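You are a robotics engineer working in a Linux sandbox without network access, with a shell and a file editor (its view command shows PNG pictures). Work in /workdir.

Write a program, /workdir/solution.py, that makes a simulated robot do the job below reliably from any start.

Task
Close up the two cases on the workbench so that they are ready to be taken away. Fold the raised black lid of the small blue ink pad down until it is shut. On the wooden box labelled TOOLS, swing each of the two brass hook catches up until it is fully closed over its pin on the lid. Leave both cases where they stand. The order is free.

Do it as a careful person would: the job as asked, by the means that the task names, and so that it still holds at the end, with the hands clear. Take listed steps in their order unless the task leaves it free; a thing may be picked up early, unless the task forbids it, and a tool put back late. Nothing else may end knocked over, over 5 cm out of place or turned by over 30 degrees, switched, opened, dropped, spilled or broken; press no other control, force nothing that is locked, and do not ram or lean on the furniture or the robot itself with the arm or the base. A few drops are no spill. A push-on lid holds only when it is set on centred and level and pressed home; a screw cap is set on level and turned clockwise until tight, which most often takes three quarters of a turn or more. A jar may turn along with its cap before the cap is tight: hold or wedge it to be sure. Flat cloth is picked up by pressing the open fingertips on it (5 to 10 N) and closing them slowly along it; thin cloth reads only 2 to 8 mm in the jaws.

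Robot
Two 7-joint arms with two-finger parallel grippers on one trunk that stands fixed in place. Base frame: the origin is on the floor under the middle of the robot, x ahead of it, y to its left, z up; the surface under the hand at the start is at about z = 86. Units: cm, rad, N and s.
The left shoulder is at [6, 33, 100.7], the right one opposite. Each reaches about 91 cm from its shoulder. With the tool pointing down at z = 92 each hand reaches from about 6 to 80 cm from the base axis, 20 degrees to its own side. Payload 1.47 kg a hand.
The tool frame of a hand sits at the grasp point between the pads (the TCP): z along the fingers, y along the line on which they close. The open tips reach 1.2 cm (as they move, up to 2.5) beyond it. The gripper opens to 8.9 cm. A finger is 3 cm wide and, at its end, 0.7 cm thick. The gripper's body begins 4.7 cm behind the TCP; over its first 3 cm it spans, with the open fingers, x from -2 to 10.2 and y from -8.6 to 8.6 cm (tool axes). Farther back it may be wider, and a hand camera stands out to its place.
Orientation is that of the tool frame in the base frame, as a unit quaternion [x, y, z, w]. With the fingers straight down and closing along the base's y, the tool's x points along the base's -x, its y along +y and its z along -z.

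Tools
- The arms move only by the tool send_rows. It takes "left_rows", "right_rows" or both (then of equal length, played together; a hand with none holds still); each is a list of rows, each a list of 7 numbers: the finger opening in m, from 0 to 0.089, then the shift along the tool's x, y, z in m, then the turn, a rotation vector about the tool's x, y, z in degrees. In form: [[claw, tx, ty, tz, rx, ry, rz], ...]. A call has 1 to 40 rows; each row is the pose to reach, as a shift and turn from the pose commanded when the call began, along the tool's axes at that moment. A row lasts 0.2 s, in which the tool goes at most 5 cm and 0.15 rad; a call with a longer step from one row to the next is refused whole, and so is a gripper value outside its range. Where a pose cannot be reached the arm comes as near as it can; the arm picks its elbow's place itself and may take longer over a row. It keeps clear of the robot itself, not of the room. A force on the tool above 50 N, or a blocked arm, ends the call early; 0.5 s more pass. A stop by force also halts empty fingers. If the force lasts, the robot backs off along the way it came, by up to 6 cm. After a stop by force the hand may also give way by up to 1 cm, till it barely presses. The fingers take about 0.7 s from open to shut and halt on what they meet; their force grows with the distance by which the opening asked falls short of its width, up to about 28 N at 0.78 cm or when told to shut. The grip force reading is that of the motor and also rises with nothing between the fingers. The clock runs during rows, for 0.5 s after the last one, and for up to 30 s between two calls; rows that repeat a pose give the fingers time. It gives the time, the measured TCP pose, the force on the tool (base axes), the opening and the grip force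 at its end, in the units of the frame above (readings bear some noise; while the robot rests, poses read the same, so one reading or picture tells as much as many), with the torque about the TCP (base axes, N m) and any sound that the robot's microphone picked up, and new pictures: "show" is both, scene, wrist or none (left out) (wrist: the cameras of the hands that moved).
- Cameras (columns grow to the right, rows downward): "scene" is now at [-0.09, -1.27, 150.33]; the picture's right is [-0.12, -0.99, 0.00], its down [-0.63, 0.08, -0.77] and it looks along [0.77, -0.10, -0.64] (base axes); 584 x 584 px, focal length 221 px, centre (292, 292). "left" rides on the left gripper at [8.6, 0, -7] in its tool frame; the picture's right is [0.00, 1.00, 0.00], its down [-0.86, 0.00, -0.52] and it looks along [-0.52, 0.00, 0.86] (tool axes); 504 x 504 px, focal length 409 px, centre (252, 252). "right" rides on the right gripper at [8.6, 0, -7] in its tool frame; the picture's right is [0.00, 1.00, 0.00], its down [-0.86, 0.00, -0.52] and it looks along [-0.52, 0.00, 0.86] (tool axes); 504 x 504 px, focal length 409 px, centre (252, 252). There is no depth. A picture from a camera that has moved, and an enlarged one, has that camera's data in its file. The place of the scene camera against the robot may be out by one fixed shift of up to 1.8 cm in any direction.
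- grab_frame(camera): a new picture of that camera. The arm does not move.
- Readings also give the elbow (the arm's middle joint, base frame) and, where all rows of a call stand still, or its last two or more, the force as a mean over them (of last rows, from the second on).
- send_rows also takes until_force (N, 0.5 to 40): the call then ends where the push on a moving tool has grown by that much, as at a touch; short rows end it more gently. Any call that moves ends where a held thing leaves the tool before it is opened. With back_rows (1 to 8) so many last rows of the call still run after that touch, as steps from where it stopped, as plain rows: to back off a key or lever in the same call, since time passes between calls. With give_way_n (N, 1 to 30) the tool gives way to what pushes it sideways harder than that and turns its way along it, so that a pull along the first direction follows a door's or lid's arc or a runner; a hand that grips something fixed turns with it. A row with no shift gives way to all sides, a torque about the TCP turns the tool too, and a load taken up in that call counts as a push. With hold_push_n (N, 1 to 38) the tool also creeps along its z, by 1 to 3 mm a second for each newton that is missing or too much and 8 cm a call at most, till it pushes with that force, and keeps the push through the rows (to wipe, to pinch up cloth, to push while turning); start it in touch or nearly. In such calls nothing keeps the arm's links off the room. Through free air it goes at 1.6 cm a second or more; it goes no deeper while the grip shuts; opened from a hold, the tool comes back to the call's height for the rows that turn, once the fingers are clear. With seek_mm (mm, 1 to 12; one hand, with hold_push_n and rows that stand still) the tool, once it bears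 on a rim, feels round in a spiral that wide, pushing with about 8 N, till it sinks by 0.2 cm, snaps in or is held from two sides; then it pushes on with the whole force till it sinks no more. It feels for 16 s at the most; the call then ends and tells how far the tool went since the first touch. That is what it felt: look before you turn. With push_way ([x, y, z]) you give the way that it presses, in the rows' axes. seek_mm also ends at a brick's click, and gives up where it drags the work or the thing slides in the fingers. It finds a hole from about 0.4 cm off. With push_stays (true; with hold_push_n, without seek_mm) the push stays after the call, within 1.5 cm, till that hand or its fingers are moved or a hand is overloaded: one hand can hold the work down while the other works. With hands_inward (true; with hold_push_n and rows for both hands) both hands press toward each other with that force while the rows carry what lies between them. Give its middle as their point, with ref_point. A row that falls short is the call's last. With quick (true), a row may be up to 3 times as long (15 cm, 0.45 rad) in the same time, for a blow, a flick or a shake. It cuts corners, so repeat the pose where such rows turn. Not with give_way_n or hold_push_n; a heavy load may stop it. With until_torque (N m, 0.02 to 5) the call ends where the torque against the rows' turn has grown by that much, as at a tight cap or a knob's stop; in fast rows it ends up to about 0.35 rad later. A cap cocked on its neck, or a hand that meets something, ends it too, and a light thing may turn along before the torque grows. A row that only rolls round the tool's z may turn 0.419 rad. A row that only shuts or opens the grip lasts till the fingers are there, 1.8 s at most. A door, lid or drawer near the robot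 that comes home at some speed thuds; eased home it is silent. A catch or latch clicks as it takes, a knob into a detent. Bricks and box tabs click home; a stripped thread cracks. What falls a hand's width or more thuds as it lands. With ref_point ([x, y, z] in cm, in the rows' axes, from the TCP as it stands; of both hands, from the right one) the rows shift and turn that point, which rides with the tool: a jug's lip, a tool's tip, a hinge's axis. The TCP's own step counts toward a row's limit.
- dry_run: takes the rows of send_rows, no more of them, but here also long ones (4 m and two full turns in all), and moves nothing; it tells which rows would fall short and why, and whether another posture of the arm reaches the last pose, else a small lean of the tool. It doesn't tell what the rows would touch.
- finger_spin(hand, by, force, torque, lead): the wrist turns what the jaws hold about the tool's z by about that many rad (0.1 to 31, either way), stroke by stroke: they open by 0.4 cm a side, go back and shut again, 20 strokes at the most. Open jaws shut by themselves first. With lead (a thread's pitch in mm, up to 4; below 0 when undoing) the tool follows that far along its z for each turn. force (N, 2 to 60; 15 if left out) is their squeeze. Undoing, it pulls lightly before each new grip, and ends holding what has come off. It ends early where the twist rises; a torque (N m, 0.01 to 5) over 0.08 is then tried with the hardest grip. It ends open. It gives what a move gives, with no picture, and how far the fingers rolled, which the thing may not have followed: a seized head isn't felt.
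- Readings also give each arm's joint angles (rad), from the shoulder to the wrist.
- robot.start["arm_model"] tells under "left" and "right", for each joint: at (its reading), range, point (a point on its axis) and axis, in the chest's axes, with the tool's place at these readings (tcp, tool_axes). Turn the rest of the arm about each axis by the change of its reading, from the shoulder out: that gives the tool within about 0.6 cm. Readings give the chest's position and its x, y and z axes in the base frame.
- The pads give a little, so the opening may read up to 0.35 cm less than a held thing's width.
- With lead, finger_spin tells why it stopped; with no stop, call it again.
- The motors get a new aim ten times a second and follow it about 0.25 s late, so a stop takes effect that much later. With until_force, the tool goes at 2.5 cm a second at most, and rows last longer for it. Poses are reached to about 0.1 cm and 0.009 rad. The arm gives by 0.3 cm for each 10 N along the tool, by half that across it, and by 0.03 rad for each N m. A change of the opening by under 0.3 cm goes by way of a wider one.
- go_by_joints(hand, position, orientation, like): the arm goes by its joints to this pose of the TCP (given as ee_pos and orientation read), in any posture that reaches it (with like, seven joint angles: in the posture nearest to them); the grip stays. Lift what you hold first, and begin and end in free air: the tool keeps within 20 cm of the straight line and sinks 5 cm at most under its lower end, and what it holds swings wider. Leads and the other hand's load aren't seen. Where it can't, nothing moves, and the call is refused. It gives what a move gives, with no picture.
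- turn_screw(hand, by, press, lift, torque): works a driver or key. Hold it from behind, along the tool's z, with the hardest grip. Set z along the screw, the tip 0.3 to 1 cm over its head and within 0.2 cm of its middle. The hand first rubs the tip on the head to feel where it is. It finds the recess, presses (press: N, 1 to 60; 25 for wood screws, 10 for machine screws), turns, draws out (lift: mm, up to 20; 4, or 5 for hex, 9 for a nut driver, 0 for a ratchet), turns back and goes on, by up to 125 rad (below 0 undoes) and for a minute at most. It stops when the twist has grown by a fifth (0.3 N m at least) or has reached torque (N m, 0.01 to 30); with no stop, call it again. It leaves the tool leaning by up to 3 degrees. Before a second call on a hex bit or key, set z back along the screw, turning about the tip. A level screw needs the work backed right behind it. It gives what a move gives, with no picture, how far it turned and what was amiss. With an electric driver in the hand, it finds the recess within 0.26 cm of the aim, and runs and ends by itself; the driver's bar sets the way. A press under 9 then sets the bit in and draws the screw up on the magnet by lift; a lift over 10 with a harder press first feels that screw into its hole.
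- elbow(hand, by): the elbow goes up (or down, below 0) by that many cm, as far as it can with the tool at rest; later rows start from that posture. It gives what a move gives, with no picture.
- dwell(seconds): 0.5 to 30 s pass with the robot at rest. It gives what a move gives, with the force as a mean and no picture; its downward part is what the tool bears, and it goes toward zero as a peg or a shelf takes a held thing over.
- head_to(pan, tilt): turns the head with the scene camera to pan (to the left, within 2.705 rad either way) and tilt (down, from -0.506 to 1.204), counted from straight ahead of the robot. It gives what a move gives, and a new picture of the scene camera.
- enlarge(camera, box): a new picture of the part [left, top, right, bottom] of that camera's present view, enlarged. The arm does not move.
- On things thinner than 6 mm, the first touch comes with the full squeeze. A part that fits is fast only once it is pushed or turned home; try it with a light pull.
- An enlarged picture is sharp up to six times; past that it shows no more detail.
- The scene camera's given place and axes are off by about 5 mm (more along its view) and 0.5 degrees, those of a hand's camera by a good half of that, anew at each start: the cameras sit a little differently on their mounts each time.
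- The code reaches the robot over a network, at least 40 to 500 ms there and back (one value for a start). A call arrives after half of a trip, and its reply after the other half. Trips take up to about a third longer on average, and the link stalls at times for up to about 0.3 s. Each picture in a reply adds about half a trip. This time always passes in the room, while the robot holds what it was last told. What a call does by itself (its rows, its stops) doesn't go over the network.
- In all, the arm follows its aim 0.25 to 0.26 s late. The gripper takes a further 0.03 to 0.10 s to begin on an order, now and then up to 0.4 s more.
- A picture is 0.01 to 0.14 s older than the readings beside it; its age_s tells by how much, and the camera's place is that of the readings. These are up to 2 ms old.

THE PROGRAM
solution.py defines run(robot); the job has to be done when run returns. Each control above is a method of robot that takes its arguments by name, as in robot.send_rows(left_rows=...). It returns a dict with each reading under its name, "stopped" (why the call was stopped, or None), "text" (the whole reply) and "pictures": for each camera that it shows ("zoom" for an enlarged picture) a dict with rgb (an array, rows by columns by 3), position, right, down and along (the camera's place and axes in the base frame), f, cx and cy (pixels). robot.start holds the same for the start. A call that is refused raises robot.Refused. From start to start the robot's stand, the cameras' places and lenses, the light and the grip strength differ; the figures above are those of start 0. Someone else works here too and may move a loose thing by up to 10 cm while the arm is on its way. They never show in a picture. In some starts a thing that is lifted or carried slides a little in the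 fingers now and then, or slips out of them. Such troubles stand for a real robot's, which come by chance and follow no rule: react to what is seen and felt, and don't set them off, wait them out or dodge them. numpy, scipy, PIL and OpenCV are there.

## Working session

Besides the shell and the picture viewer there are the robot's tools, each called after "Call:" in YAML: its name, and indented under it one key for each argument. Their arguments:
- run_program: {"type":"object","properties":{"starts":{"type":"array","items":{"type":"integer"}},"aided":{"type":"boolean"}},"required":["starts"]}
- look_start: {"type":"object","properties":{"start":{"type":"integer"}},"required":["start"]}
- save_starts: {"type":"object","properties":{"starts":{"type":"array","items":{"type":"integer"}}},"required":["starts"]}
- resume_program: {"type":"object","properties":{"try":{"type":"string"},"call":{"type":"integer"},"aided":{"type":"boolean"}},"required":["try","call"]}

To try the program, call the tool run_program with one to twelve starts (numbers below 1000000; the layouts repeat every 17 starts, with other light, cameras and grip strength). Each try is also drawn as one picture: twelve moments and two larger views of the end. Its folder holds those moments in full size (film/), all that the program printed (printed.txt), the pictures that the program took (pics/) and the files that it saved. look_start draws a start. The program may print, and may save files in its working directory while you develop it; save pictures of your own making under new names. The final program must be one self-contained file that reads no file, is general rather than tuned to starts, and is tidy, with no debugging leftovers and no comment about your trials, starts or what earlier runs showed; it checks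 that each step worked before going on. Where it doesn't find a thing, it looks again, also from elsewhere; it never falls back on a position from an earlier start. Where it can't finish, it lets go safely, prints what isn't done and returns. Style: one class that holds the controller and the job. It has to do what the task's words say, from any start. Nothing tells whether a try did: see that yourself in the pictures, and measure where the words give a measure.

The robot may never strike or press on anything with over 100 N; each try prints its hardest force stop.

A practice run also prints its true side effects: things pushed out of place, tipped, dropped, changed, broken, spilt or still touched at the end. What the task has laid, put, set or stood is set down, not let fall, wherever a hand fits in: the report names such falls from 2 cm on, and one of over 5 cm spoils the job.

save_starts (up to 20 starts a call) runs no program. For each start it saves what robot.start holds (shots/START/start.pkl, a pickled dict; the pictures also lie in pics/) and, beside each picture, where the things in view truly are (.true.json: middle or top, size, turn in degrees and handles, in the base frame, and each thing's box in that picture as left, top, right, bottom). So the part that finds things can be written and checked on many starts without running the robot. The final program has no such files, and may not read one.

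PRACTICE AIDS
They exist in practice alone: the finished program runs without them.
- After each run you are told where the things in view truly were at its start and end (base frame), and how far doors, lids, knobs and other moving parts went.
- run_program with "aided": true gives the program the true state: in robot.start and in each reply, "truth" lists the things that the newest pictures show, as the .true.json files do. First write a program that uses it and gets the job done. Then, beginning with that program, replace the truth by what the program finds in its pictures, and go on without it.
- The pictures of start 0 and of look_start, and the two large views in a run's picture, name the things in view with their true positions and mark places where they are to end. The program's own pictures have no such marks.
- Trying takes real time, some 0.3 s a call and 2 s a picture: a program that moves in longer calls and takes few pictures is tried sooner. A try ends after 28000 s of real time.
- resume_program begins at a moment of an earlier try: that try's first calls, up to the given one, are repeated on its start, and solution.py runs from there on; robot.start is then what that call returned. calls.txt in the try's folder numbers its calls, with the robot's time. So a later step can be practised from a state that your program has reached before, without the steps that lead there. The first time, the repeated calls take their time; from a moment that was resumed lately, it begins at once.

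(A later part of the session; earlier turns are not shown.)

View /workdir/pics/c1.png

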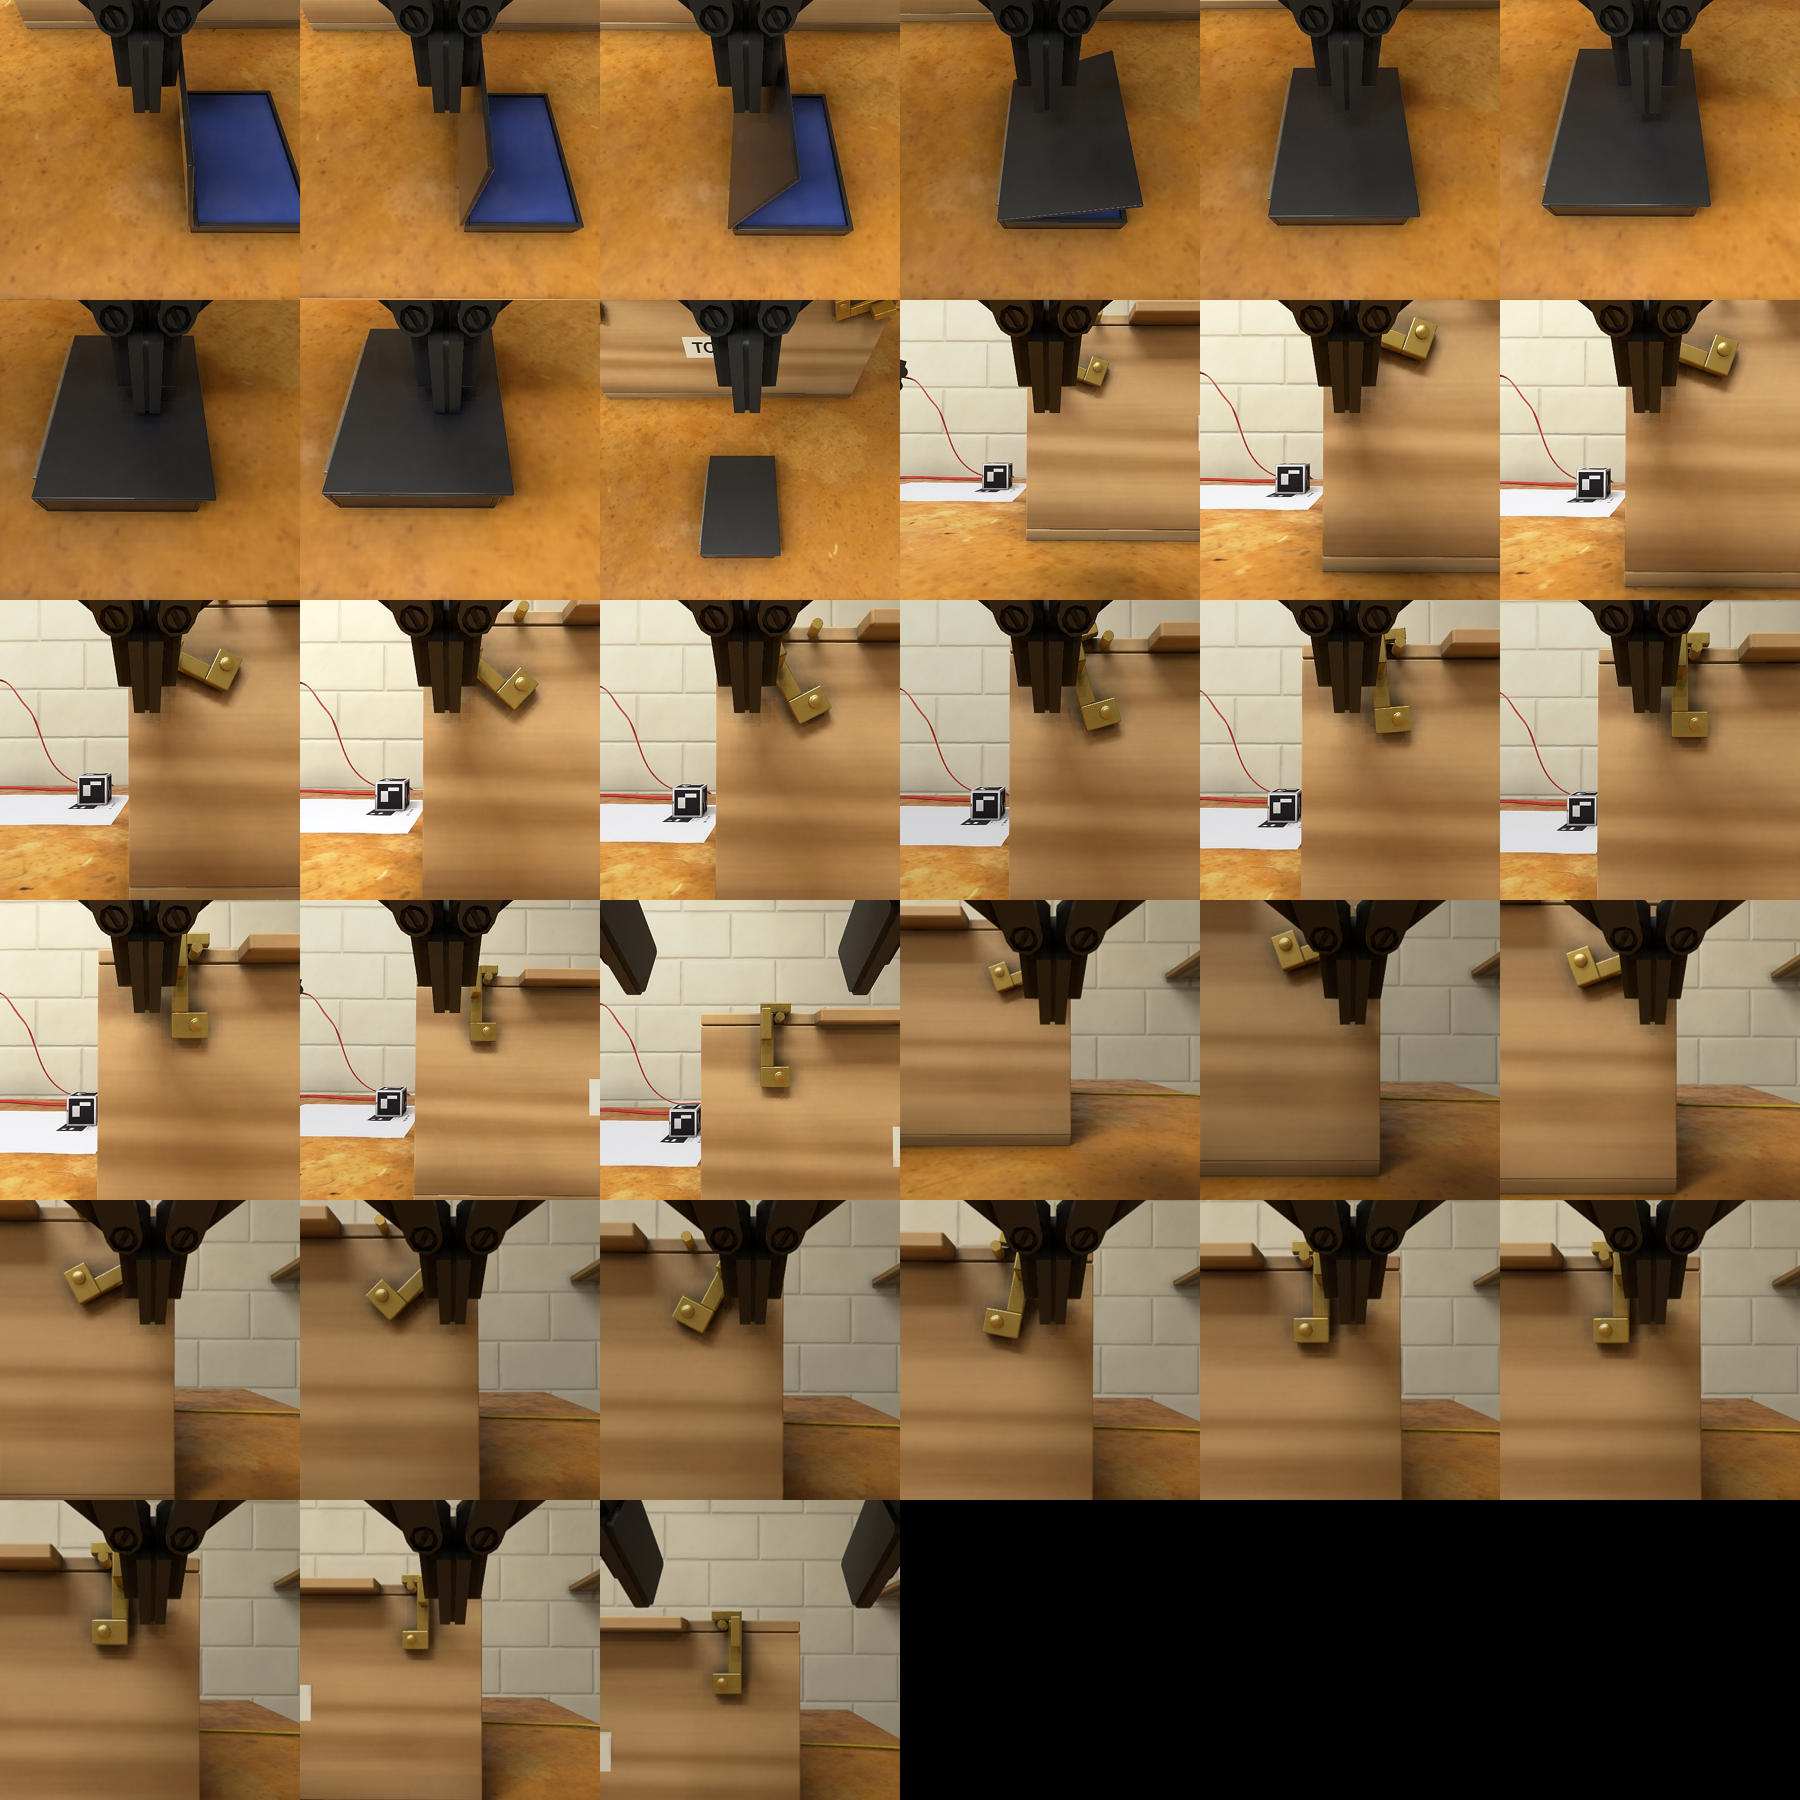

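```bash
cd /workdir; cat > dev/aided.py <<'EOF'
import numpy as np, pickle
from scipy.spatial.transform import Rotation as Rot
UP=np.array([0,0,1.])
def tool(pitch=0., yaw=0., lean=0.):
    return Rot.from_euler('ZXY',[yaw,lean,-pitch],degrees=True)*Rot.from_quat([0,1,0,0])
class B:
    def __init__(s, robot):
        s.r=robot; s.last=robot.start; s.claw={'left':8.9,'right':8.9}; s.n=0; s.T={}; s.note(robot.start)
    def note(s,r):
        for t in r.get('truth',[]):
            o=s.T.get(t['name'])
            if o and t['name'] in('ink pad','tool box') and np.linalg.norm(np.subtract(o['centre'],t['centre']))>.25:
                print('   !!! MOVED',t['name'],o['centre'],t['centre'],t['yaw'],s.last['time_s'])
            s.T[t['name']]=t
    def pose(s,h):
        return np.array(s.last[h+'_ee_pos'],float), Rot.from_quat(s.last[h+'_orientation'])
    def path(s,h,ways,claw=None,step=3.5,turn=.12,name=None,**kw):
        p0,R0=s.pose(h)
        if claw is not None: s.claw[h]=claw
        rows=[]; p,R=p0,R0
        for q,Q in ways:
            q=np.array(q,float)
            n=int(max(1,np.ceil(np.linalg.norm(q-p)/step),np.ceil((R.inv()*Q).magnitude()/turn)))
            rv=(R.inv()*Q).as_rotvec()
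            for i in range(1,n+1):
                pi=p+(q-p)*i/n; Ri=R*Rot.from_rotvec(rv*i/n)
                rows.append([s.claw[h]/100,*(R0.inv().apply(pi-p0)/100),*np.degrees((R0.inv()*Ri).as_rotvec())])
            p,R=q,Q
        rows=[[min(float(v),.089) if i==0 else float(v) for i,v in enumerate(r)] for r in rows]
        if name: kw['show']='wrist'
        s.last=L=s.r.send_rows(**{h+'_rows':rows},**kw)
        s.note(L)
        if name: s.save(name,L)
        print(h,name,len(rows),'goal',np.round(p,2),'err',np.round(L[h+'_ee_pos']-p,2),round(float((s.pose(h)[1].inv()*R).magnitude()),3),'F',L[h+'_ft_force'],'stop',(L['stopped'] or '')[:20],'t',L['time_s'],'q',L[h+'_joint angles'],'elb',L[h+'_elbow'],'THUD' if 'thud' in L['text'] else '',[t['now'] for t in L.get('truth',[]) if 'now' in t])
        return L
    def save(s,name,rep):
        s.n+=1
        rep=dict(rep); rep['T']=dict(s.T)
        pickle.dump(rep,open('%02d_%s.pkl'%(s.n,name),'wb'))
def run(robot):
    b=B(robot); T=b.T
    b.path('left',[([36,30,122],tool())]); b.path('right',[([36,-28,122],tool())])
    r=robot.head_to(pan=0,tilt=.8); b.note(r); b.save('head',r)
    p=r['pictures']['scene']; h=int(p['f']*.5)
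    r=robot.enlarge(camera='scene',box=[292-h,292-h,292+h,292+h]); b.save('headzoom',r)
    hand='right'
    def padframe():
        t=T['ink pad lid']; ax=np.array(t['axis']); a=np.cross(UP,ax)
        return np.array(t['pivot']),a,np.degrees(np.arctan2(-ax[1],-ax[0])),t['now']
    def lidpose(th,s,tau,gap=2.6):
        H,a,yaw,_=padframe()
        R=tool(0,yaw,tau); t=np.radians(th)
        E=H+8*(np.cos(t)*a+np.sin(t)*UP)
        return E-R.apply([0,-gap/2,2.35-s]),R
    H,a,yaw,th=padframe()
    b.path(hand,[(H+3.6*a+[0,0,24],tool(-12,yaw))],name='padfar')
    for k in range(2):
        H,a,yaw,th=padframe()
        p,R=lidpose(th,-3,0); p=p-1.3*a
        b.path(hand,[(p,R)],claw=2.6,name='padnear')
        if np.linalg.norm(padframe()[0]-H)<.3: break
    p,R=lidpose(th,1.8,0); p=p-1.3*a
    b.path(hand,[(p,R)],step=.5,until_force=3,name='padin')
    ths=np.linspace(th-10,20,12)
    b.path(hand,[lidpose(t,np.interp(t,[0,20,50],[0,1.2,1.8]),np.interp(t,[20,90],[35,0])) for t in ths],step=.5,until_force=3,name='pad20')
    ths=np.linspace(18,2,9)
    w=[lidpose(t,np.interp(t,[2,20,50],[0,1.2,1.8]),35) for t in ths]
    w.append((w[-1][0]+1.2*a,w[-1][1]))
    b.path(hand,w,step=.2,until_force=3,name='pad0')
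    b.path(hand,[(w[-1][0]+a+4*UP,w[-1][1]),(p+4.8*UP+3*a,R)],step=2,name='padshut')
    b.path(hand,[(H+3.6*a+[0,0,24],tool(-12,yaw))],claw=8.9,name='padshutfar')
    for hand,sg in (('right',-1),('left',1)):
        def frame():
            t=T[hand+' tool box catch']; n=np.array(t['axis'])*sg
            return np.array(t['pivot']),n,sg*np.cross(UP,-n),np.degrees(np.arctan2(-n[1],-n[0]))
        P,n,o,yaw=frame()
        b.path(hand,[(P+17*n-5*o+13*UP,tool(30,yaw))],name=hand+'far')
        for k in range(2):
            P,n,o,yaw=frame()
            b.path(hand,[(P+8*n+1.5*o+7*UP,tool(50,yaw))],name=hand+'near')
            if np.linalg.norm(frame()[0]-P)<.3: break
        R=tool(55,yaw)
        def hook(th,v,back=0,extra=0):
            a=np.radians(th); u=1.3
            c=P+(2.4+back)*n+(u*np.cos(a)+v*np.sin(a)-extra)*o+(-u*np.sin(a)+v*np.cos(a))*UP
            return (c-R.apply([-1.5,-1.1*sg,2.45-1.6/np.sin(np.radians(55))]),R)
        b.path(hand,[hook(95,3.2,3.5)],claw=0,step=2,name=hand+'pre')
        b.path(hand,[hook(95,3.2)],step=.5,until_force=3)
        b.path(hand,[hook(t,np.interp(t,[0,70],[4,3.2])) for t in np.linspace(85,15,8)],step=.35,until_force=4,name=hand+'15')
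        b.path(hand,[hook(0,4),hook(0,4,0,1.)],step=.1,until_force=2.5,name=hand+'0')
        p,_=b.pose(hand)
        b.path(hand,[(p+o*.8,R),(p+o*.8+4*n,R)],step=1)
        b.path(hand,[(P+8*n+1.5*o+7*UP,tool(50,yaw))],claw=8.9,name=hand+'shut')
        b.path(hand,[(P+17*n-5*o+13*UP,tool(30,yaw))],name=hand+'shutfar')
        b.path(hand,[([36,29*sg,122],tool())])
EOF
cp dev/aided.py solution.py
```

```text
(no output)
```

Call:
run_program:
  starts: [1]
  aided: true

```text
start 1: the program crashed; ended at 21 s after 9 calls; force stops 0; side effects: ink pad lid is still touched; picture: runs/005_start1/film.png
truly, at the start (base frame, cm): ink pad lid middle [42.0, 9.5, 91.5], turned to 100.2 degrees (shut 0.0, open 150.0); left tool box catch middle [57.7, 22.0, 99.6], turned to 70.0 degrees (shut 0.0, open 70.0); right tool box catch middle [57.7, -8.1, 99.6], turned to 70.0 degrees (shut 0.0, open 70.0); ink pad middle [42.0, 5.0, 86.8], turned 0.0 degrees; tool box lid middle [67.9, 7.0, 103.5], turned to -0.0 degrees (shut 0.0, open 105.0); tool box middle [68.4, 7.0, 94.5], turned -90.0 degrees
truly, at the end (base frame, cm): ink pad lid middle [41.9, 9.3, 91.5], turned to 98.8 degrees (shut 0.0, open 150.0); left tool box catch middle [57.7, 22.0, 99.6], turned to 70.0 degrees (shut 0.0, open 70.0); right tool box catch middle [57.7, -8.1, 99.6], turned to 70.0 degrees (shut 0.0, open 70.0); ink pad middle [41.9, 4.9, 86.8], turned 0.0 degrees; tool box lid middle [67.9, 7.0, 103.5], turned to -0.0 degrees (shut 0.0, open 105.0); tool box middle [68.4, 7.0, 94.5], turned -90.0 degrees
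truly, parts that move: ink pad lid turns from 0 (shut) to 150 (open) degrees: 100.2 at the start, 98.8 to 101.9 on the way, 98.8 at the end; left tool box catch turns from 0 (shut) to 70 (open) degrees: 70 at the start, 70 to 70 on the way, 70 at the end; right tool box catch turns from 0 (shut) to 70 (open) degrees: 70 at the start, 70 to 70 on the way, 70 at the end; tool box lid turns from 0 (shut) to 105 (open) degrees: -0 at the start, -0 to -0 on the way, -0 at the end
left None 4 goal [ 36.  30. 122.] err [-0.06 -0.06  0.1 ] 0.003 F [0.0, -0.3, -0.6] stop  t 1.6 q [1.143, -0.616, -0.567, 1.703, -0.34, 1.955, -2.611] elb [2.77, 46.32, 127.14]  [100.2, 70.0, 70.0, -0.0]
right None 6 goal [ 36. -28. 122.] err [0.07 0.18 0.04] 0.0 F [0.4, -0.7, 0.0] stop  t 4.5 q [0.595, -0.463, -0.264, 1.716, -0.122, 1.873, -2.82] elb [-0.14, -38.68, 129.11]  [100.2, 70.0, 70.0, -0.0]
right padfar 11 goal [ 42.    5.1 111.6] err [-0.22  0.06  0.06] 0.004 F [2.0, 1.1, -0.1] stop  t 10.8 q [0.752, 0.347, -0.009, 1.143, 0.145, 1.803, -2.372] elb [16.9, -22.61, 126.54]  [100.2, 70.0, 70.0, -0.0]
right padnear 4 goal [ 42.    12.72 100.82] err [ 0.23 -0.08 -0.04] 0.009 F [-0.2, -0.1, -0.4] stop  t 13.6 q [0.871, 0.372, 0.033, 1.44, -0.005, 1.33, -2.239] elb [16.1, -21.03, 126.28]  [100.2, 70.0, 70.0, -0.0]
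right padin 10 goal [42.   12.72 96.02] err [0.02 0.06 0.91] 0.006 F [-0.1, 0.0, 0.4] stop stopped in row 10 (r t 16.7 q [0.92, 0.382, -0.017, 1.534, 0.002, 1.225, -2.241] elb [15.78, -20.46, 125.85]  [101.9, 70.0, 70.0, -0.0]
right pad20 28 goal [42.    1.59 92.02] err [ 0.02 10.59  5.  ] 0.611 F [-0.2, -0.4, 1.0] stop stopped in row 3 (ri t 19.7 q [0.073, 0.632, 1.127, 1.534, -0.585, 1.342, -1.887] elb [24.65, -26.89, 122.82]  [99.0, 70.0, 70.0, -0.0]
Traceback (most recent call last):
  File "solution.py", line 69, in run
    b.path(hand,w,step=.2,until_force=3,name='pad0')
    ~~~~~~^^^^^^^^^^^^^^^^^^^^^^^^^^^^^^^^^^^^^^^^^^
  File "solution.py", line 31, in path
    s.last=L=s.r.send_rows(**{h+'_rows':rows},**kw)
             ~~~~~~~~~~~~~^^^^^^^^^^^^^^^^^^^^^^^^^
Refused: the rows must be a list of 1 to 40 entries
```

```bash
cd /workdir; sed -i 's/p=p-1.3\*a/p=p+1.3*a/' dev/aided.py; cp dev/aided.py solution.py
```

```text
(no output)
```

Call:
run_program:
  starts: [1]
  aided: true

```text
start 1: the program ran to its end; ended at 85 s after 31 calls; force stops 0; side effects: none; picture: runs/006_start1/film.png
truly, at the start (base frame, cm): ink pad lid middle [42.0, 9.5, 91.5], turned to 100.2 degrees (shut 0.0, open 150.0); left tool box catch middle [57.7, 22.0, 99.6], turned to 70.0 degrees (shut 0.0, open 70.0); right tool box catch middle [57.7, -8.1, 99.6], turned to 70.0 degrees (shut 0.0, open 70.0); ink pad middle [42.0, 5.0, 86.8], turned 0.0 degrees; tool box lid middle [67.9, 7.0, 103.5], turned to -0.0 degrees (shut 0.0, open 105.0); tool box middle [68.4, 7.0, 94.5], turned -90.0 degrees
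truly, at the end (base frame, cm): ink pad lid middle [42.0, 4.9, 87.7], turned to -0.0 degrees (shut 0.0, open 150.0); left tool box catch middle [57.7, 20.2, 101.9], turned to 0.0 degrees (shut 0.0, open 70.0); right tool box catch middle [57.7, -6.2, 101.9], turned to 0.0 degrees (shut 0.0, open 70.0); ink pad middle [42.0, 5.1, 86.8], turned 0.0 degrees; tool box lid middle [67.9, 7.0, 103.5], turned to -0.0 degrees (shut 0.0, open 105.0)
truly, parts that move: ink pad lid turns from 0 (shut) to 150 (open) degrees: 100.2 at the start, -0 to 100.2 on the way, -0 at the end; left tool box catch turns from 0 (shut) to 70 (open) degrees: 70 at the start, -0 to 70 on the way, 0 at the end; right tool box catch turns from 0 (shut) to 70 (open) degrees: 70 at the start, -0 to 70 on the way, 0 at the end; tool box lid turns from 0 (shut) to 105 (open) degrees: -0 at the start, -0 to -0 on the way, -0 at the end
 4 goal [ 41.4  -0.5 112.4] err [ 0.17  0.13 -0.04] 0.005 F [0.4, 0.9, 0.0] stop  t 56.4 q [-0.307, -0.543, 0.958, 2.025, 0.136, 1.016, -2.515] elb [-4.63, -25.2, 127.39]  [-0.0, 70.0, 0.0, -0.0]
right None 9 goal [ 36. -29. 122.] err [ 0.15 -0.42  0.14] 0.006 F [-0.4, -0.4, 1.2] stop  t 59.3 q [0.003, -0.438, 0.073, 1.712, 0.031, 1.871, -3.063] elb [-1.48, -32.56, 129.24]  [-0.0, 70.0, 0.0, -0.0]
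left leftfar 6 goal [ 41.4  14.5 112.4] err [-0.05 -0.03  0.25] 0.002 F [-0.7, -0.1, 0.6] stop  t 61.6 q [1.101, -0.648, -0.325, 2.276, -0.618, 1.161, -2.18] elb [1.16, 45.71, 127.41]  [-0.0, 70.0, 0.0, -0.0]
left leftnear 4 goal [ 50.4  21.  106.4] err [-0.28  0.12 -0.52] 0.008 F [-0.1, 0.5, -0.8] stop  t 63.6 q [0.86, -0.611, -0.506, 2.567, -1.222, 0.55, -1.925] elb [-0.61, 44.78, 127.6]  [-0.0, 70.0, 0.0, -0.0]
left leftpre 5 goal [51.23 23.67 96.88] err [ 0.34 -0.06  0.18] 0.009 F [-0.8, 0.4, 0.5] stop  t 65.8 q [0.799, -0.391, -0.648, 2.597, -1.997, 0.309, -1.204] elb [2.86, 40.21, 129.31]  [-0.0, 70.0, 0.0, -0.0]
left None 7 goal [54.73 23.67 96.88] err [-0.02 -0.18  0.14] 0.005 F [0.7, 1.0, 0.7] stop  t 68.3 q [0.845, -0.258, -0.702, 2.48, -2.061, 0.257, -1.114] elb [6.33, 37.86, 130.11]  [-0.0, 70.0, 0.0, -0.0]
left left15 19 goal [ 54.73  22.85 101.82] err [ 0.07  0.02 -0.08] 0.005 F [-0.3, 1.0, -0.4] stop  t 73.1 q [0.757, -0.353, -0.592, 2.487, -1.682, 0.271, -1.504] elb [3.73, 39.34, 129.6]  [-0.0, 16.7, 0.0, -0.0]
left left0 23 goal [ 54.73  20.9  102.46] err [-0.06  1.2  -0.05] 0.006 F [-0.2, 0.7, -0.2] stop stopped in row 13 (l t 76.8 q [0.763, -0.363, -0.567, 2.485, -1.656, 0.297, -1.515] elb [3.59, 39.39, 129.9]  [-0.0, -0.0, 0.0, -0.0]
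left None 5 goal [ 50.67  22.9  102.41] err [ 0.04  0.06 -0.08] 0.004 F [-0.5, -0.3, -1.0] stop  t 79.0 q [0.714, -0.531, -0.513, 2.625, -1.609, 0.353, -1.597] elb [-0.45, 42.03, 128.08]  [-0.0, 0.0, 0.0, -0.0]
left leftshut 2 goal [ 50.4  21.  106.4] err [ 0.18 -0.21 -0.03] 0.002 F [0.2, -0.1, 0.1] stop  t 80.3 q [0.813, -0.579, -0.466, 2.55, -1.182, 0.518, -1.941] elb [-0.69, 43.43, 128.01]  [-0.0, 0.0, 0.0, -0.0]
left leftshutfar 4 goal [ 41.4  14.5 112.4] err [0.03 0.1  0.25] 0.008 F [0.2, 0.5, 0.4] stop  t 82.4 q [1.049, -0.642, -0.293, 2.283, -0.593, 1.14, -2.21] elb [0.6, 45.42, 127.24]  [-0.0, 0.0, 0.0, -0.0]
left None 6 goal [ 36.  29. 122.] err [-0.41 -0.31 -0.24] 0.006 F [-0.4, -0.2, 0.5] stop  t 84.7 q [1.072, -0.585, -0.522, 1.723, -0.295, 1.93, -2.621] elb [2.2, 44.8, 127.77]  [-0.0, 0.0, 0.0, -0.0]
```

```bash
cd /workdir; cat runs/006_start1/printed.txt | cut -c1-250 | head -22; cat > dev/sheet.py <<'EOF'
import sys,glob,pickle
from PIL import Image,ImageDraw
def sheet(ims,out,w=360,n=5):
    im=Image.new('RGB',(w*n,w*((len(ims)+n-1)//n)))
    for i,(name,a) in enumerate(ims):
        a=a.resize((w,w)); ImageDraw.Draw(a).text((3,3),name,fill=(255,0,255)); im.paste(a,((i%n)*w,(i//n)*w))
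    im.save(out)
if __name__=='__main__':
    ims=[]
    for pat in sys.argv[1:]:
      for f in sorted(glob.glob(pat)):
        if f.endswith('.png'):
            a=Image.open(f).convert('RGB')
        else:
            a=Image.fromarray(list(pickle.load(open(f,'rb'))['pictures'].values())[0]['rgb'])
        ims.append((f[5:],a.rotate(180) if a.size[0]==504 else a))
    sheet(ims,'pics/c1.png')
EOF
python3 dev/sheet.py 'runs/006_start1/*.pkl'
```

```text
left None 4 goal [ 36.  30. 122.] err [-0.04 -0.03  0.1 ] 0.003 F [0.0, -0.2, -0.6] stop  t 1.6 q [1.143, -0.616, -0.569, 1.703, -0.34, 1.955, -2.613] elb [2.77, 46.32, 127.14]  [100.2, 70.0, 70.0, -0.0]
right None 6 goal [ 36. -28. 122.] err [0.06 0.13 0.  ] 0.002 F [0.5, -0.7, -0.1] stop  t 3.7 q [0.595, -0.466, -0.265, 1.719, -0.122, 1.871, -2.822] elb [-0.24, -38.78, 129.11]  [100.2, 70.0, 70.0, -0.0]
right padfar 11 goal [ 42.    5.1 111.6] err [-0.32  0.14 -0.17] 0.003 F [0.3, 0.2, 0.4] stop  t 9.5 q [0.754, 0.346, -0.007, 1.152, 0.145, 1.798, -2.37] elb [16.84, -22.89, 126.56]  [100.2, 70.0, 70.0, -0.0]
right padnear 4 goal [ 42.    10.12 100.82] err [ 0.3 -0.2  0.1] 0.007 F [-0.1, -0.6, 0.5] stop  t 11.6 q [0.846, 0.297, 0.026, 1.541, -0.009, 1.306, -2.272] elb [14.87, -22.69, 127.25]  [100.2, 70.0, 70.0, -0.0]
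right padin 10 goal [42.   10.12 96.02] err [ 0.09 -0.04 -0.19] 0.004 F [0.0, -0.1, -0.3] stop  t 14.8 q [0.899, 0.316, -0.03, 1.66, 0.01, 1.166, -2.271] elb [14.68, -22.05, 126.77]  [100.2, 70.0, 70.0, -0.0]
right pad20 23 goal [42.    1.59 92.02] err [-0.17  0.06  0.21] 0.004 F [0.3, 0.3, 1.3] stop  t 21.7 q [-0.96, 0.661, 1.616, 2.391, -0.358, 0.44, -2.3] elb [20.73, -44.4, 124.11]  [20.1, 70.0, 70.0, -0.0]
right pad0 23 goal [42.   -0.68 90.55] err [ 0.15 -0.13 -0.1 ] 0.004 F [-0.3, 0.5, -0.3] stop  t 27.5 q [-1.014, 0.698, 1.592, 2.431, -0.389, 0.433, -2.34] elb [20.65, -46.15, 123.09] THUD [-0.0, 70.0, 70.0, -0.0]
right padshut 9 goal [ 42.     7.12 100.82] err [-0.09  0.14  0.18] 0.003 F [0.6, 0.5, -0.6] stop  t 30.5 q [-0.122, 0.452, 1.196, 1.634, -0.429, 1.354, -2.005] elb [21.12, -29.67, 126.42]  [-0.0, 70.0, 70.0, -0.0]
right padshutfar 4 goal [ 42.    5.1 111.6] err [-0.1  -0.1   0.06] 0.007 F [0.9, 0.1, 0.2] stop  t 32.4 q [0.019, 0.555, 1.159, 1.147, -0.326, 1.827, -2.075] elb [23.06, -27.81, 124.59]  [-0.0, 70.0, 70.0, -0.0]
right rightfar 7 goal [ 41.4  -0.5 112.4] err [ 0.03  0.04 -0.06] 0.003 F [-0.2, 0.0, -0.9] stop  t 35.0 q [-0.314, -0.55, 0.96, 2.025, 0.147, 1.025, -2.522] elb [-4.98, -25.03, 127.43]  [-0.0, 70.0, 70.0, -0.0]
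right rightnear 4 goal [ 50.4  -7.  106.4] err [-0.06  0.07  0.04] 0.004 F [-0.2, -0.1, -0.4] stop  t 37.4 q [-0.478, -0.602, 1.035, 2.419, 0.044, 0.309, -2.508] elb [-4.86, -22.44, 126.29]  [-0.0, 70.0, 70.0, -0.0]
right rightpre 5 goal [51.23 -9.67 96.88] err [ 0.03 -0.03 -0.33] 0.0 F [-0.5, 0.8, -1.0] stop  t 39.5 q [-0.808, -0.642, 1.382, 2.632, -0.019, -0.136, -2.323] elb [-1.91, -17.0, 125.06]  [-0.0, 70.0, 70.0, -0.0]
right None 7 goal [54.73 -9.67 96.88] err [ 0.02 -0.05  0.17] 0.001 F [-0.2, 0.3, 0.8] stop  t 42.1 q [-0.991, -0.593, 1.482, 2.531, -0.07, -0.147, -2.334] elb [1.87, -16.76, 125.54]  [-0.0, 70.0, 70.0, -0.0]
right right15 19 goal [ 54.73  -8.85 101.82] err [ 0.09  0.06 -0.05] 0.002 F [-1.0, 1.0, -0.6] stop  t 46.8 q [-0.836, -0.574, 1.332, 2.468, 0.024, -0.002, -2.464] elb [-0.06, -18.57, 125.91]  [-0.0, 70.0, 14.2, -0.0]
right right0 22 goal [ 54.73  -6.9  102.46] err [ 0.01 -1.22 -0.07] 0.001 F [0.2, -1.3, -0.2] stop stopped in row 15 (r t 50.9 q [-0.822, -0.581, 1.323, 2.449, 0.021, 0.028, -2.456] elb [-0.7, -18.64, 125.93]  [-0.0, 70.0, -0.0, -0.0]
right None 5 goal [ 50.74  -8.92 102.39] err [-0.07  0.07  0.  ] 0.008 F [0.1, -0.6, -0.2] stop  t 53.0 q [-0.595, -0.656, 1.166, 2.573, 0.045, 0.044, -2.438] elb [-4.69, -19.96, 125.37]  [-0.0, 70.0, 0.0, -0.0]
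right rightshut 2 goal [ 50.4  -7.  106.4] err [-0.1   0.01  0.19] 0.003 F [0.1, -0.2, -0.7] stop  t 54.4 q [-0.469, -0.6, 1.025, 2.417, 0.037, 0.314, -2.501] elb [-5.02, -22.47, 126.45]  [-0.0, 70.0, 0.0, -0.0]
right rightshutfar 4 goal [ 41.4  -0.5 112.4] err [ 0.17  0.13 -0.04] 0.005 F [0.4, 0.9, 0.0] stop  t 56.4 q [-0.307, -0.543, 0.958, 2.025, 0.136, 1.016, -2.515] elb [-4.63, -25.2, 127.39]  [-0.0, 70.0, 0.0, -0.0]
right None 9 goal [ 36. -29. 122.] err [ 0.15 -0.42  0.14] 0.006 F [-0.4, -0.4, 1.2] stop  t 59.3 q [0.003, -0.438, 0.073, 1.712, 0.031, 1.871, -3.063] elb [-1.48, -32.56, 129.24]  [-0.0, 70.0, 0.0, -0.0]
left leftfar 6 goal [ 41.4  14.5 112.4] err [-0.05 -0.03  0.25] 0.002 F [-0.7, -0.1, 0.6] stop  t 61.6 q [1.101, -0.648, -0.325, 2.276, -0.618, 1.161, -2.18] elb [1.16, 45.71, 127.41]  [-0.0, 70.0, 0.0, -0.0]
left leftnear 4 goal [ 50.4  21.  106.4] err [-0.28  0.12 -0.52] 0.008 F [-0.1, 0.5, -0.8] stop  t 63.6 q [0.86, -0.611, -0.506, 2.567, -1.222, 0.55, -1.925] elb [-0.61, 44.78, 127.6]  [-0.0, 70.0, 0.0, -0.0]
left leftpre 5 goal [51.23 23.67 96.88] err [ 0.34 -0.06  0.18] 0.009 F [-0.8, 0.4, 0.5] stop  t 65.8 q [0.799, -0.391, -0.648, 2.597, -1.997, 0.309, -1.204] elb [2.86, 40.21, 129.31]  [-0.0, 70.0, 0.0, -0.0]
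```

View /workdir/pics/c1.png

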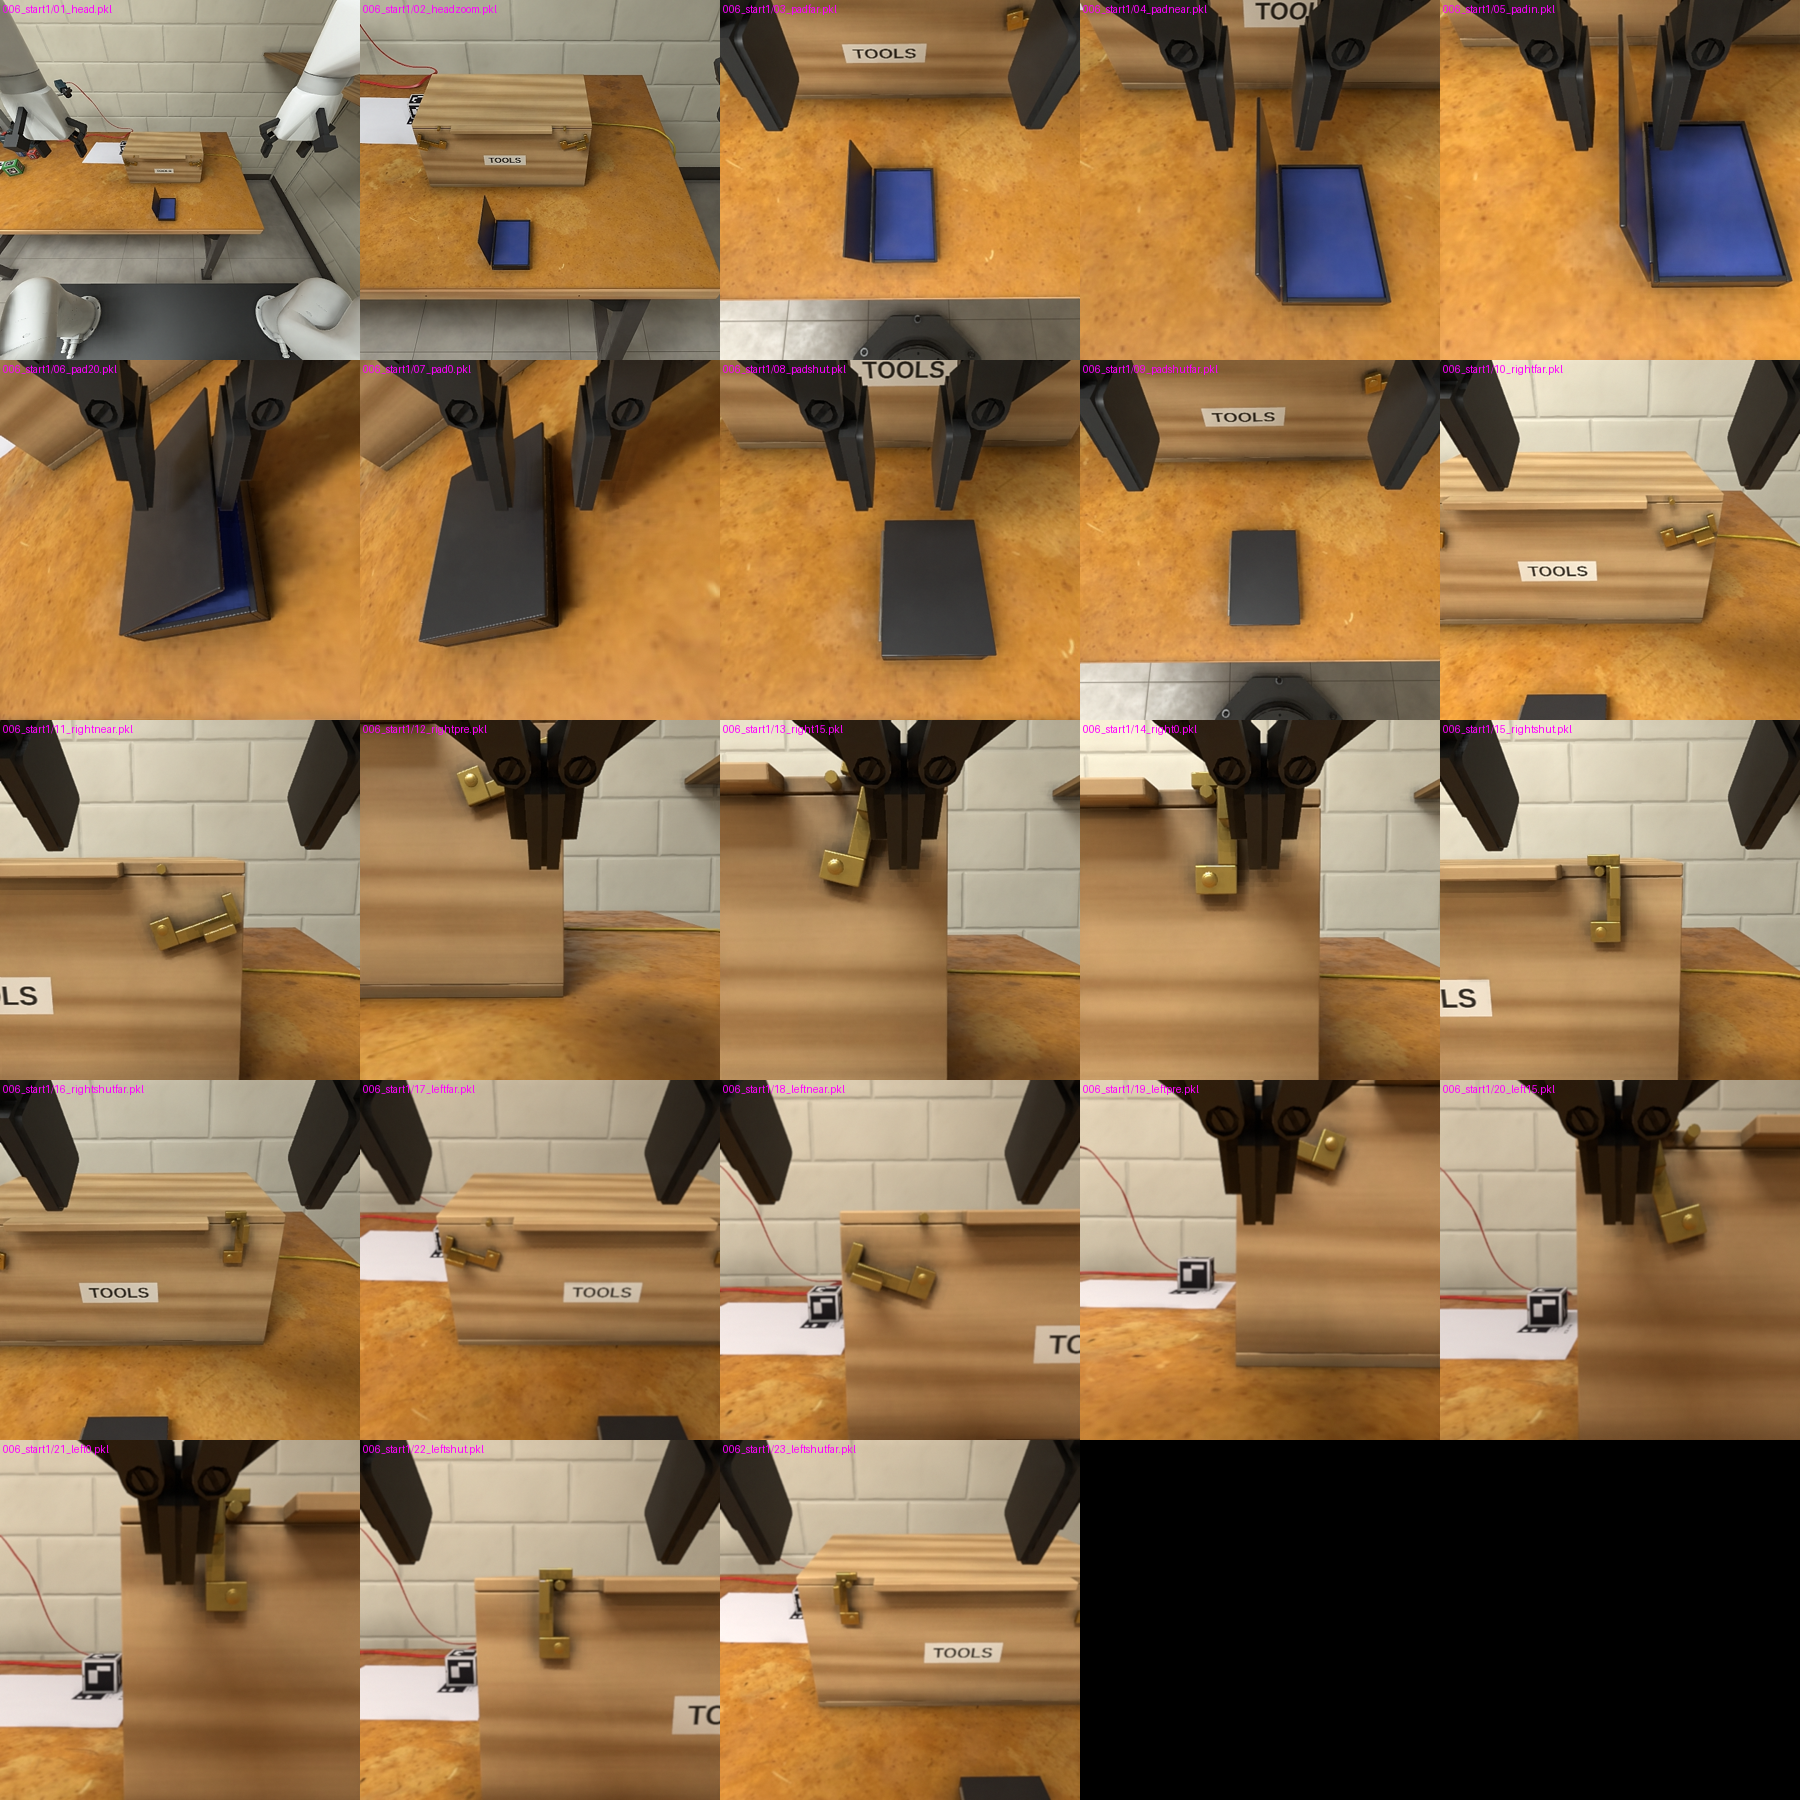

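```bash
cd /workdir; cat runs/006_start1/calls.txt | head -10; python3 - <<'EOF'
s=open('dev/aided.py').read()
s=s[:s.index('def run(robot)')]+'''
def run(robot):
    b=B(robot); T=b.T; hand='right'; b.claw['right']=2.6
    H=np.array([42,8.7,87.6]); a=np.array([0,-1.,0])
    def lidpose(th,s,tau,gap=2.6):
        R=tool(0,0,tau); t=np.radians(th)
        E=H+8*(np.cos(t)*a+np.sin(t)*UP)
        return E-R.apply([0,-gap/2,2.35-s]),R
    for t in (16,12,9,6,4,2,0,-2):
        b.path(hand,[lidpose(t,np.interp(t,[0,20],[.4,1.2]),35)],step=.1,until_force=3,name='p%d'%t)
        print(T['ink pad']['centre'])
'''
open('solution.py','w').write(s)
EOF
```

```text
1 1.6 s send_rows
2 3.7 s send_rows
3 5.3 s head_to
4 5.9 s enlarge
5 9.5 s send_rows
6 11.6 s send_rows
7 14.8 s send_rows
8 21.7 s send_rows
9 27.5 s send_rows
10 30.5 s send_rows
```

Call:
resume_program:
  try: "runs/006_start1"
  call: 8
  aided: true

```text
start 1: the program ran to its end; ended at 38 s after 8 calls; force stops 0; side effects: none; picture: runs/007_start1/film.png
truly, at the start (base frame, cm): ink pad lid middle [42.0, 9.5, 91.5], turned to 100.2 degrees (shut 0.0, open 150.0); left tool box catch middle [57.7, 22.0, 99.6], turned to 70.0 degrees (shut 0.0, open 70.0); right tool box catch middle [57.7, -8.1, 99.6], turned to 70.0 degrees (shut 0.0, open 70.0); ink pad middle [42.0, 5.0, 86.8], turned 0.0 degrees; tool box lid middle [67.9, 7.0, 103.5], turned to -0.0 degrees (shut 0.0, open 105.0); tool box middle [68.4, 7.0, 94.5], turned -90.0 degrees
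truly, at the end (base frame, cm): ink pad lid middle [42.0, 5.2, 87.7], turned to -0.0 degrees (shut 0.0, open 150.0); left tool box catch middle [57.7, 22.0, 99.6], turned to 70.0 degrees (shut 0.0, open 70.0); right tool box catch middle [57.7, -8.1, 99.6], turned to 70.0 degrees (shut 0.0, open 70.0); ink pad middle [42.0, 5.4, 86.8], turned 0.0 degrees; tool box middle [68.4, 7.0, 94.5], turned -90.0 degrees; tool box lid middle [67.9, 7.0, 103.5], turned to -0.0 degrees (shut 0.0, open 105.0)
truly, parts that move: ink pad lid turns from 0 (shut) to 150 (open) degrees: 100.2 at the start, -0 to 100.2 on the way, -0 at the end; left tool box catch turns from 0 (shut) to 70 (open) degrees: 70 at the start, 70 to 70 on the way, 70 at the end; right tool box catch turns from 0 (shut) to 70 (open) degrees: 70 at the start, 70 to 70 on the way, 70 at the end; tool box lid turns from 0 (shut) to 105 (open) degrees: -0 at the start, -0 to -0 on the way, -0 at the end
right p16 7 goal [42.    1.32 91.62] err [ 0.07 -0.12 -0.  ] 0.005 F [-0.1, 0.3, 0.2] stop  t 23.9 q [-0.956, 0.681, 1.593, 2.393, -0.372, 0.44, -2.311] elb [20.96, -44.94, 123.74]  [12.2, 70.0, 70.0, -0.0]
[42.0, 5.2, 86.8]
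right p12 5 goal [42.    1.1  91.21] err [0.04 0.12 0.01] 0.008 F [-0.3, 0.0, 0.1] stop  t 26.0 q [-0.944, 0.674, 1.581, 2.393, -0.375, 0.436, -2.307] elb [20.82, -44.85, 123.53]  [8.4, 70.0, 70.0, -0.0]
[42.0, 5.4, 86.8]
right p9 5 goal [42.    0.95 90.9 ] err [-0.02 -0.03  0.  ] 0.005 F [-0.5, -0.3, 0.3] stop  t 28.2 q [-0.953, 0.684, 1.576, 2.405, -0.382, 0.424, -2.314] elb [21.05, -44.98, 123.07] THUD [-0.0, 70.0, 70.0, -0.0]
[42.0, 5.4, 86.8]
right p6 4 goal [42.    0.83 90.58] err [-0.04  0.01  0.02] 0.007 F [0.1, -0.3, 0.5] stop  t 30.1 q [-0.951, 0.679, 1.567, 2.416, -0.384, 0.407, -2.309] elb [21.05, -45.03, 123.4]  [-0.0, 70.0, 70.0, -0.0]
[42.0, 5.4, 86.8]
right p4 3 goal [42.    0.76 90.37] err [0.08 0.09 0.07] 0.007 F [-0.2, 0.0, -0.6] stop  t 31.9 q [-0.944, 0.679, 1.559, 2.412, -0.386, 0.405, -2.311] elb [21.49, -44.87, 123.9]  [-0.0, 70.0, 70.0, -0.0]
[42.0, 5.4, 86.8]
right p2 4 goal [42.    0.7  90.16] err [-0.06 -0.06 -0.15] 0.008 F [-0.7, -0.1, -0.4] stop  t 33.8 q [-0.939, 0.679, 1.55, 2.416, -0.393, 0.408, -2.316] elb [21.11, -44.86, 123.3]  [-0.0, 70.0, 70.0, -0.0]
[42.0, 5.4, 86.8]
right p0 1 goal [42.    0.65 89.94] err [ 0.08 -0.04  0.03] 0.008 F [-0.1, -0.1, 0.4] stop  t 35.2 q [-0.942, 0.682, 1.546, 2.421, -0.398, 0.393, -2.321] elb [21.03, -44.75, 123.65]  [-0.0, 70.0, 70.0, -0.0]
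[42.0, 5.4, 86.8]
right p-2 4 goal [42.    0.65 89.66] err [-0.04 -0.01  0.06] 0.003 F [-0.1, -0.6, 1.1] stop  t 37.2 q [-0.935, 0.688, 1.538, 2.421, -0.396, 0.393, -2.321] elb [21.29, -44.77, 123.14]  [-0.0, 70.0, 70.0, -0.0]
[42.0, 5.4, 86.8]
```

```bash
cd /workdir; python3 - <<'EOF'
s=open('dev/aided.py').read()
s=s[:s.index('def run(robot)')]+'''
def run(robot):
    b=B(robot); T=b.T; hand='right'; b.claw['right']=2.6
    H=np.array([42,8.7,87.6]); a=np.array([0,-1.,0])
    def lidpose(th,s,tau,gap=2.6):
        R=tool(0,0,tau); t=np.radians(th)
        E=H+8*(np.cos(t)*a+np.sin(t)*UP)
        return E-R.apply([0,-gap/2,2.35-s]),R
    ths=np.r_[np.linspace(90,20,17),np.linspace(17,-3,13)]
    w=[lidpose(t,np.interp(t,[0,20,50],[.75,1.4,1.8]),np.interp(t,[25,90],[40,0])) for t in ths]
    b.path(hand,w,step=2,until_force=3,name='down')
    print(T['ink pad']['centre'])
    p,R=b.pose(hand)
    b.path(hand,[(p+1.5*a,R)],step=.3,name='out')
    print(T['ink pad']['centre'])
    robot.head_to(pan=0,tilt=.95)
    robot.enlarge(camera='scene',box=[220,200,380,360])
'''
open('solution.py','w').write(s)
EOF
```

```text
(no output)
```

Call:
resume_program:
  try: "runs/006_start1"
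  call: 7
  aided: true

```text
start 1: the program ran to its end; ended at 28 s after 4 calls; force stops 0; side effects: none; picture: runs/008_start1/film.png
truly, at the start (base frame, cm): ink pad lid middle [42.0, 9.5, 91.5], turned to 100.2 degrees (shut 0.0, open 150.0); left tool box catch middle [57.7, 22.0, 99.6], turned to 70.0 degrees (shut 0.0, open 70.0); right tool box catch middle [57.7, -8.1, 99.6], turned to 70.0 degrees (shut 0.0, open 70.0); ink pad middle [42.0, 5.0, 86.8], turned 0.0 degrees; tool box lid middle [67.9, 7.0, 103.5], turned to -0.0 degrees (shut 0.0, open 105.0); tool box middle [68.4, 7.0, 94.5], turned -90.0 degrees
truly, at the end (base frame, cm): ink pad lid middle [42.0, 4.8, 87.7], turned to -0.0 degrees (shut 0.0, open 150.0); left tool box catch middle [57.7, 22.0, 99.6], turned to 70.0 degrees (shut 0.0, open 70.0); right tool box catch middle [57.7, -8.1, 99.6], turned to 70.0 degrees (shut 0.0, open 70.0); ink pad middle [42.0, 5.1, 86.8], turned 0.0 degrees; tool box middle [68.4, 7.0, 94.5], turned -90.0 degrees; tool box lid middle [67.9, 7.0, 103.5], turned to -0.0 degrees (shut 0.0, open 105.0); sensor cable middle [78.8, -22.5, 76.7]
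truly, parts that move: ink pad lid turns from 0 (shut) to 150 (open) degrees: 100.2 at the start, -0 to 100.2 on the way, -0 at the end; left tool box catch turns from 0 (shut) to 70 (open) degrees: 70 at the start, 70 to 70 on the way, 70 at the end; right tool box catch turns from 0 (shut) to 70 (open) degrees: 70 at the start, 70 to 70 on the way, 70 at the end; tool box lid turns from 0 (shut) to 105 (open) degrees: -0 at the start, -0 to -0 on the way, -0 at the end
right down 30 goal [42.    0.68 89.24] err [ 0.09 -0.05  0.14] 0.006 F [0.7, 0.1, 0.1] stop  t 23.5 q [-0.948, 0.75, 1.506, 2.461, -0.391, 0.3, -2.384] elb [22.15, -46.71, 121.7] THUD [-0.0, 70.0, 70.0, -0.0]
[42.0, 5.1, 86.8]
right out 5 goal [42.09 -0.87 89.38] err [-0.25 -0.06 -0.01] 0.0 F [-0.3, 0.2, 0.2] stop  t 25.7 q [-1.023, 0.766, 1.541, 2.494, -0.405, 0.318, -2.4] elb [21.02, -47.85, 121.63]  [-0.0, 70.0, 70.0, -0.0]
[42.0, 5.1, 86.8]
```

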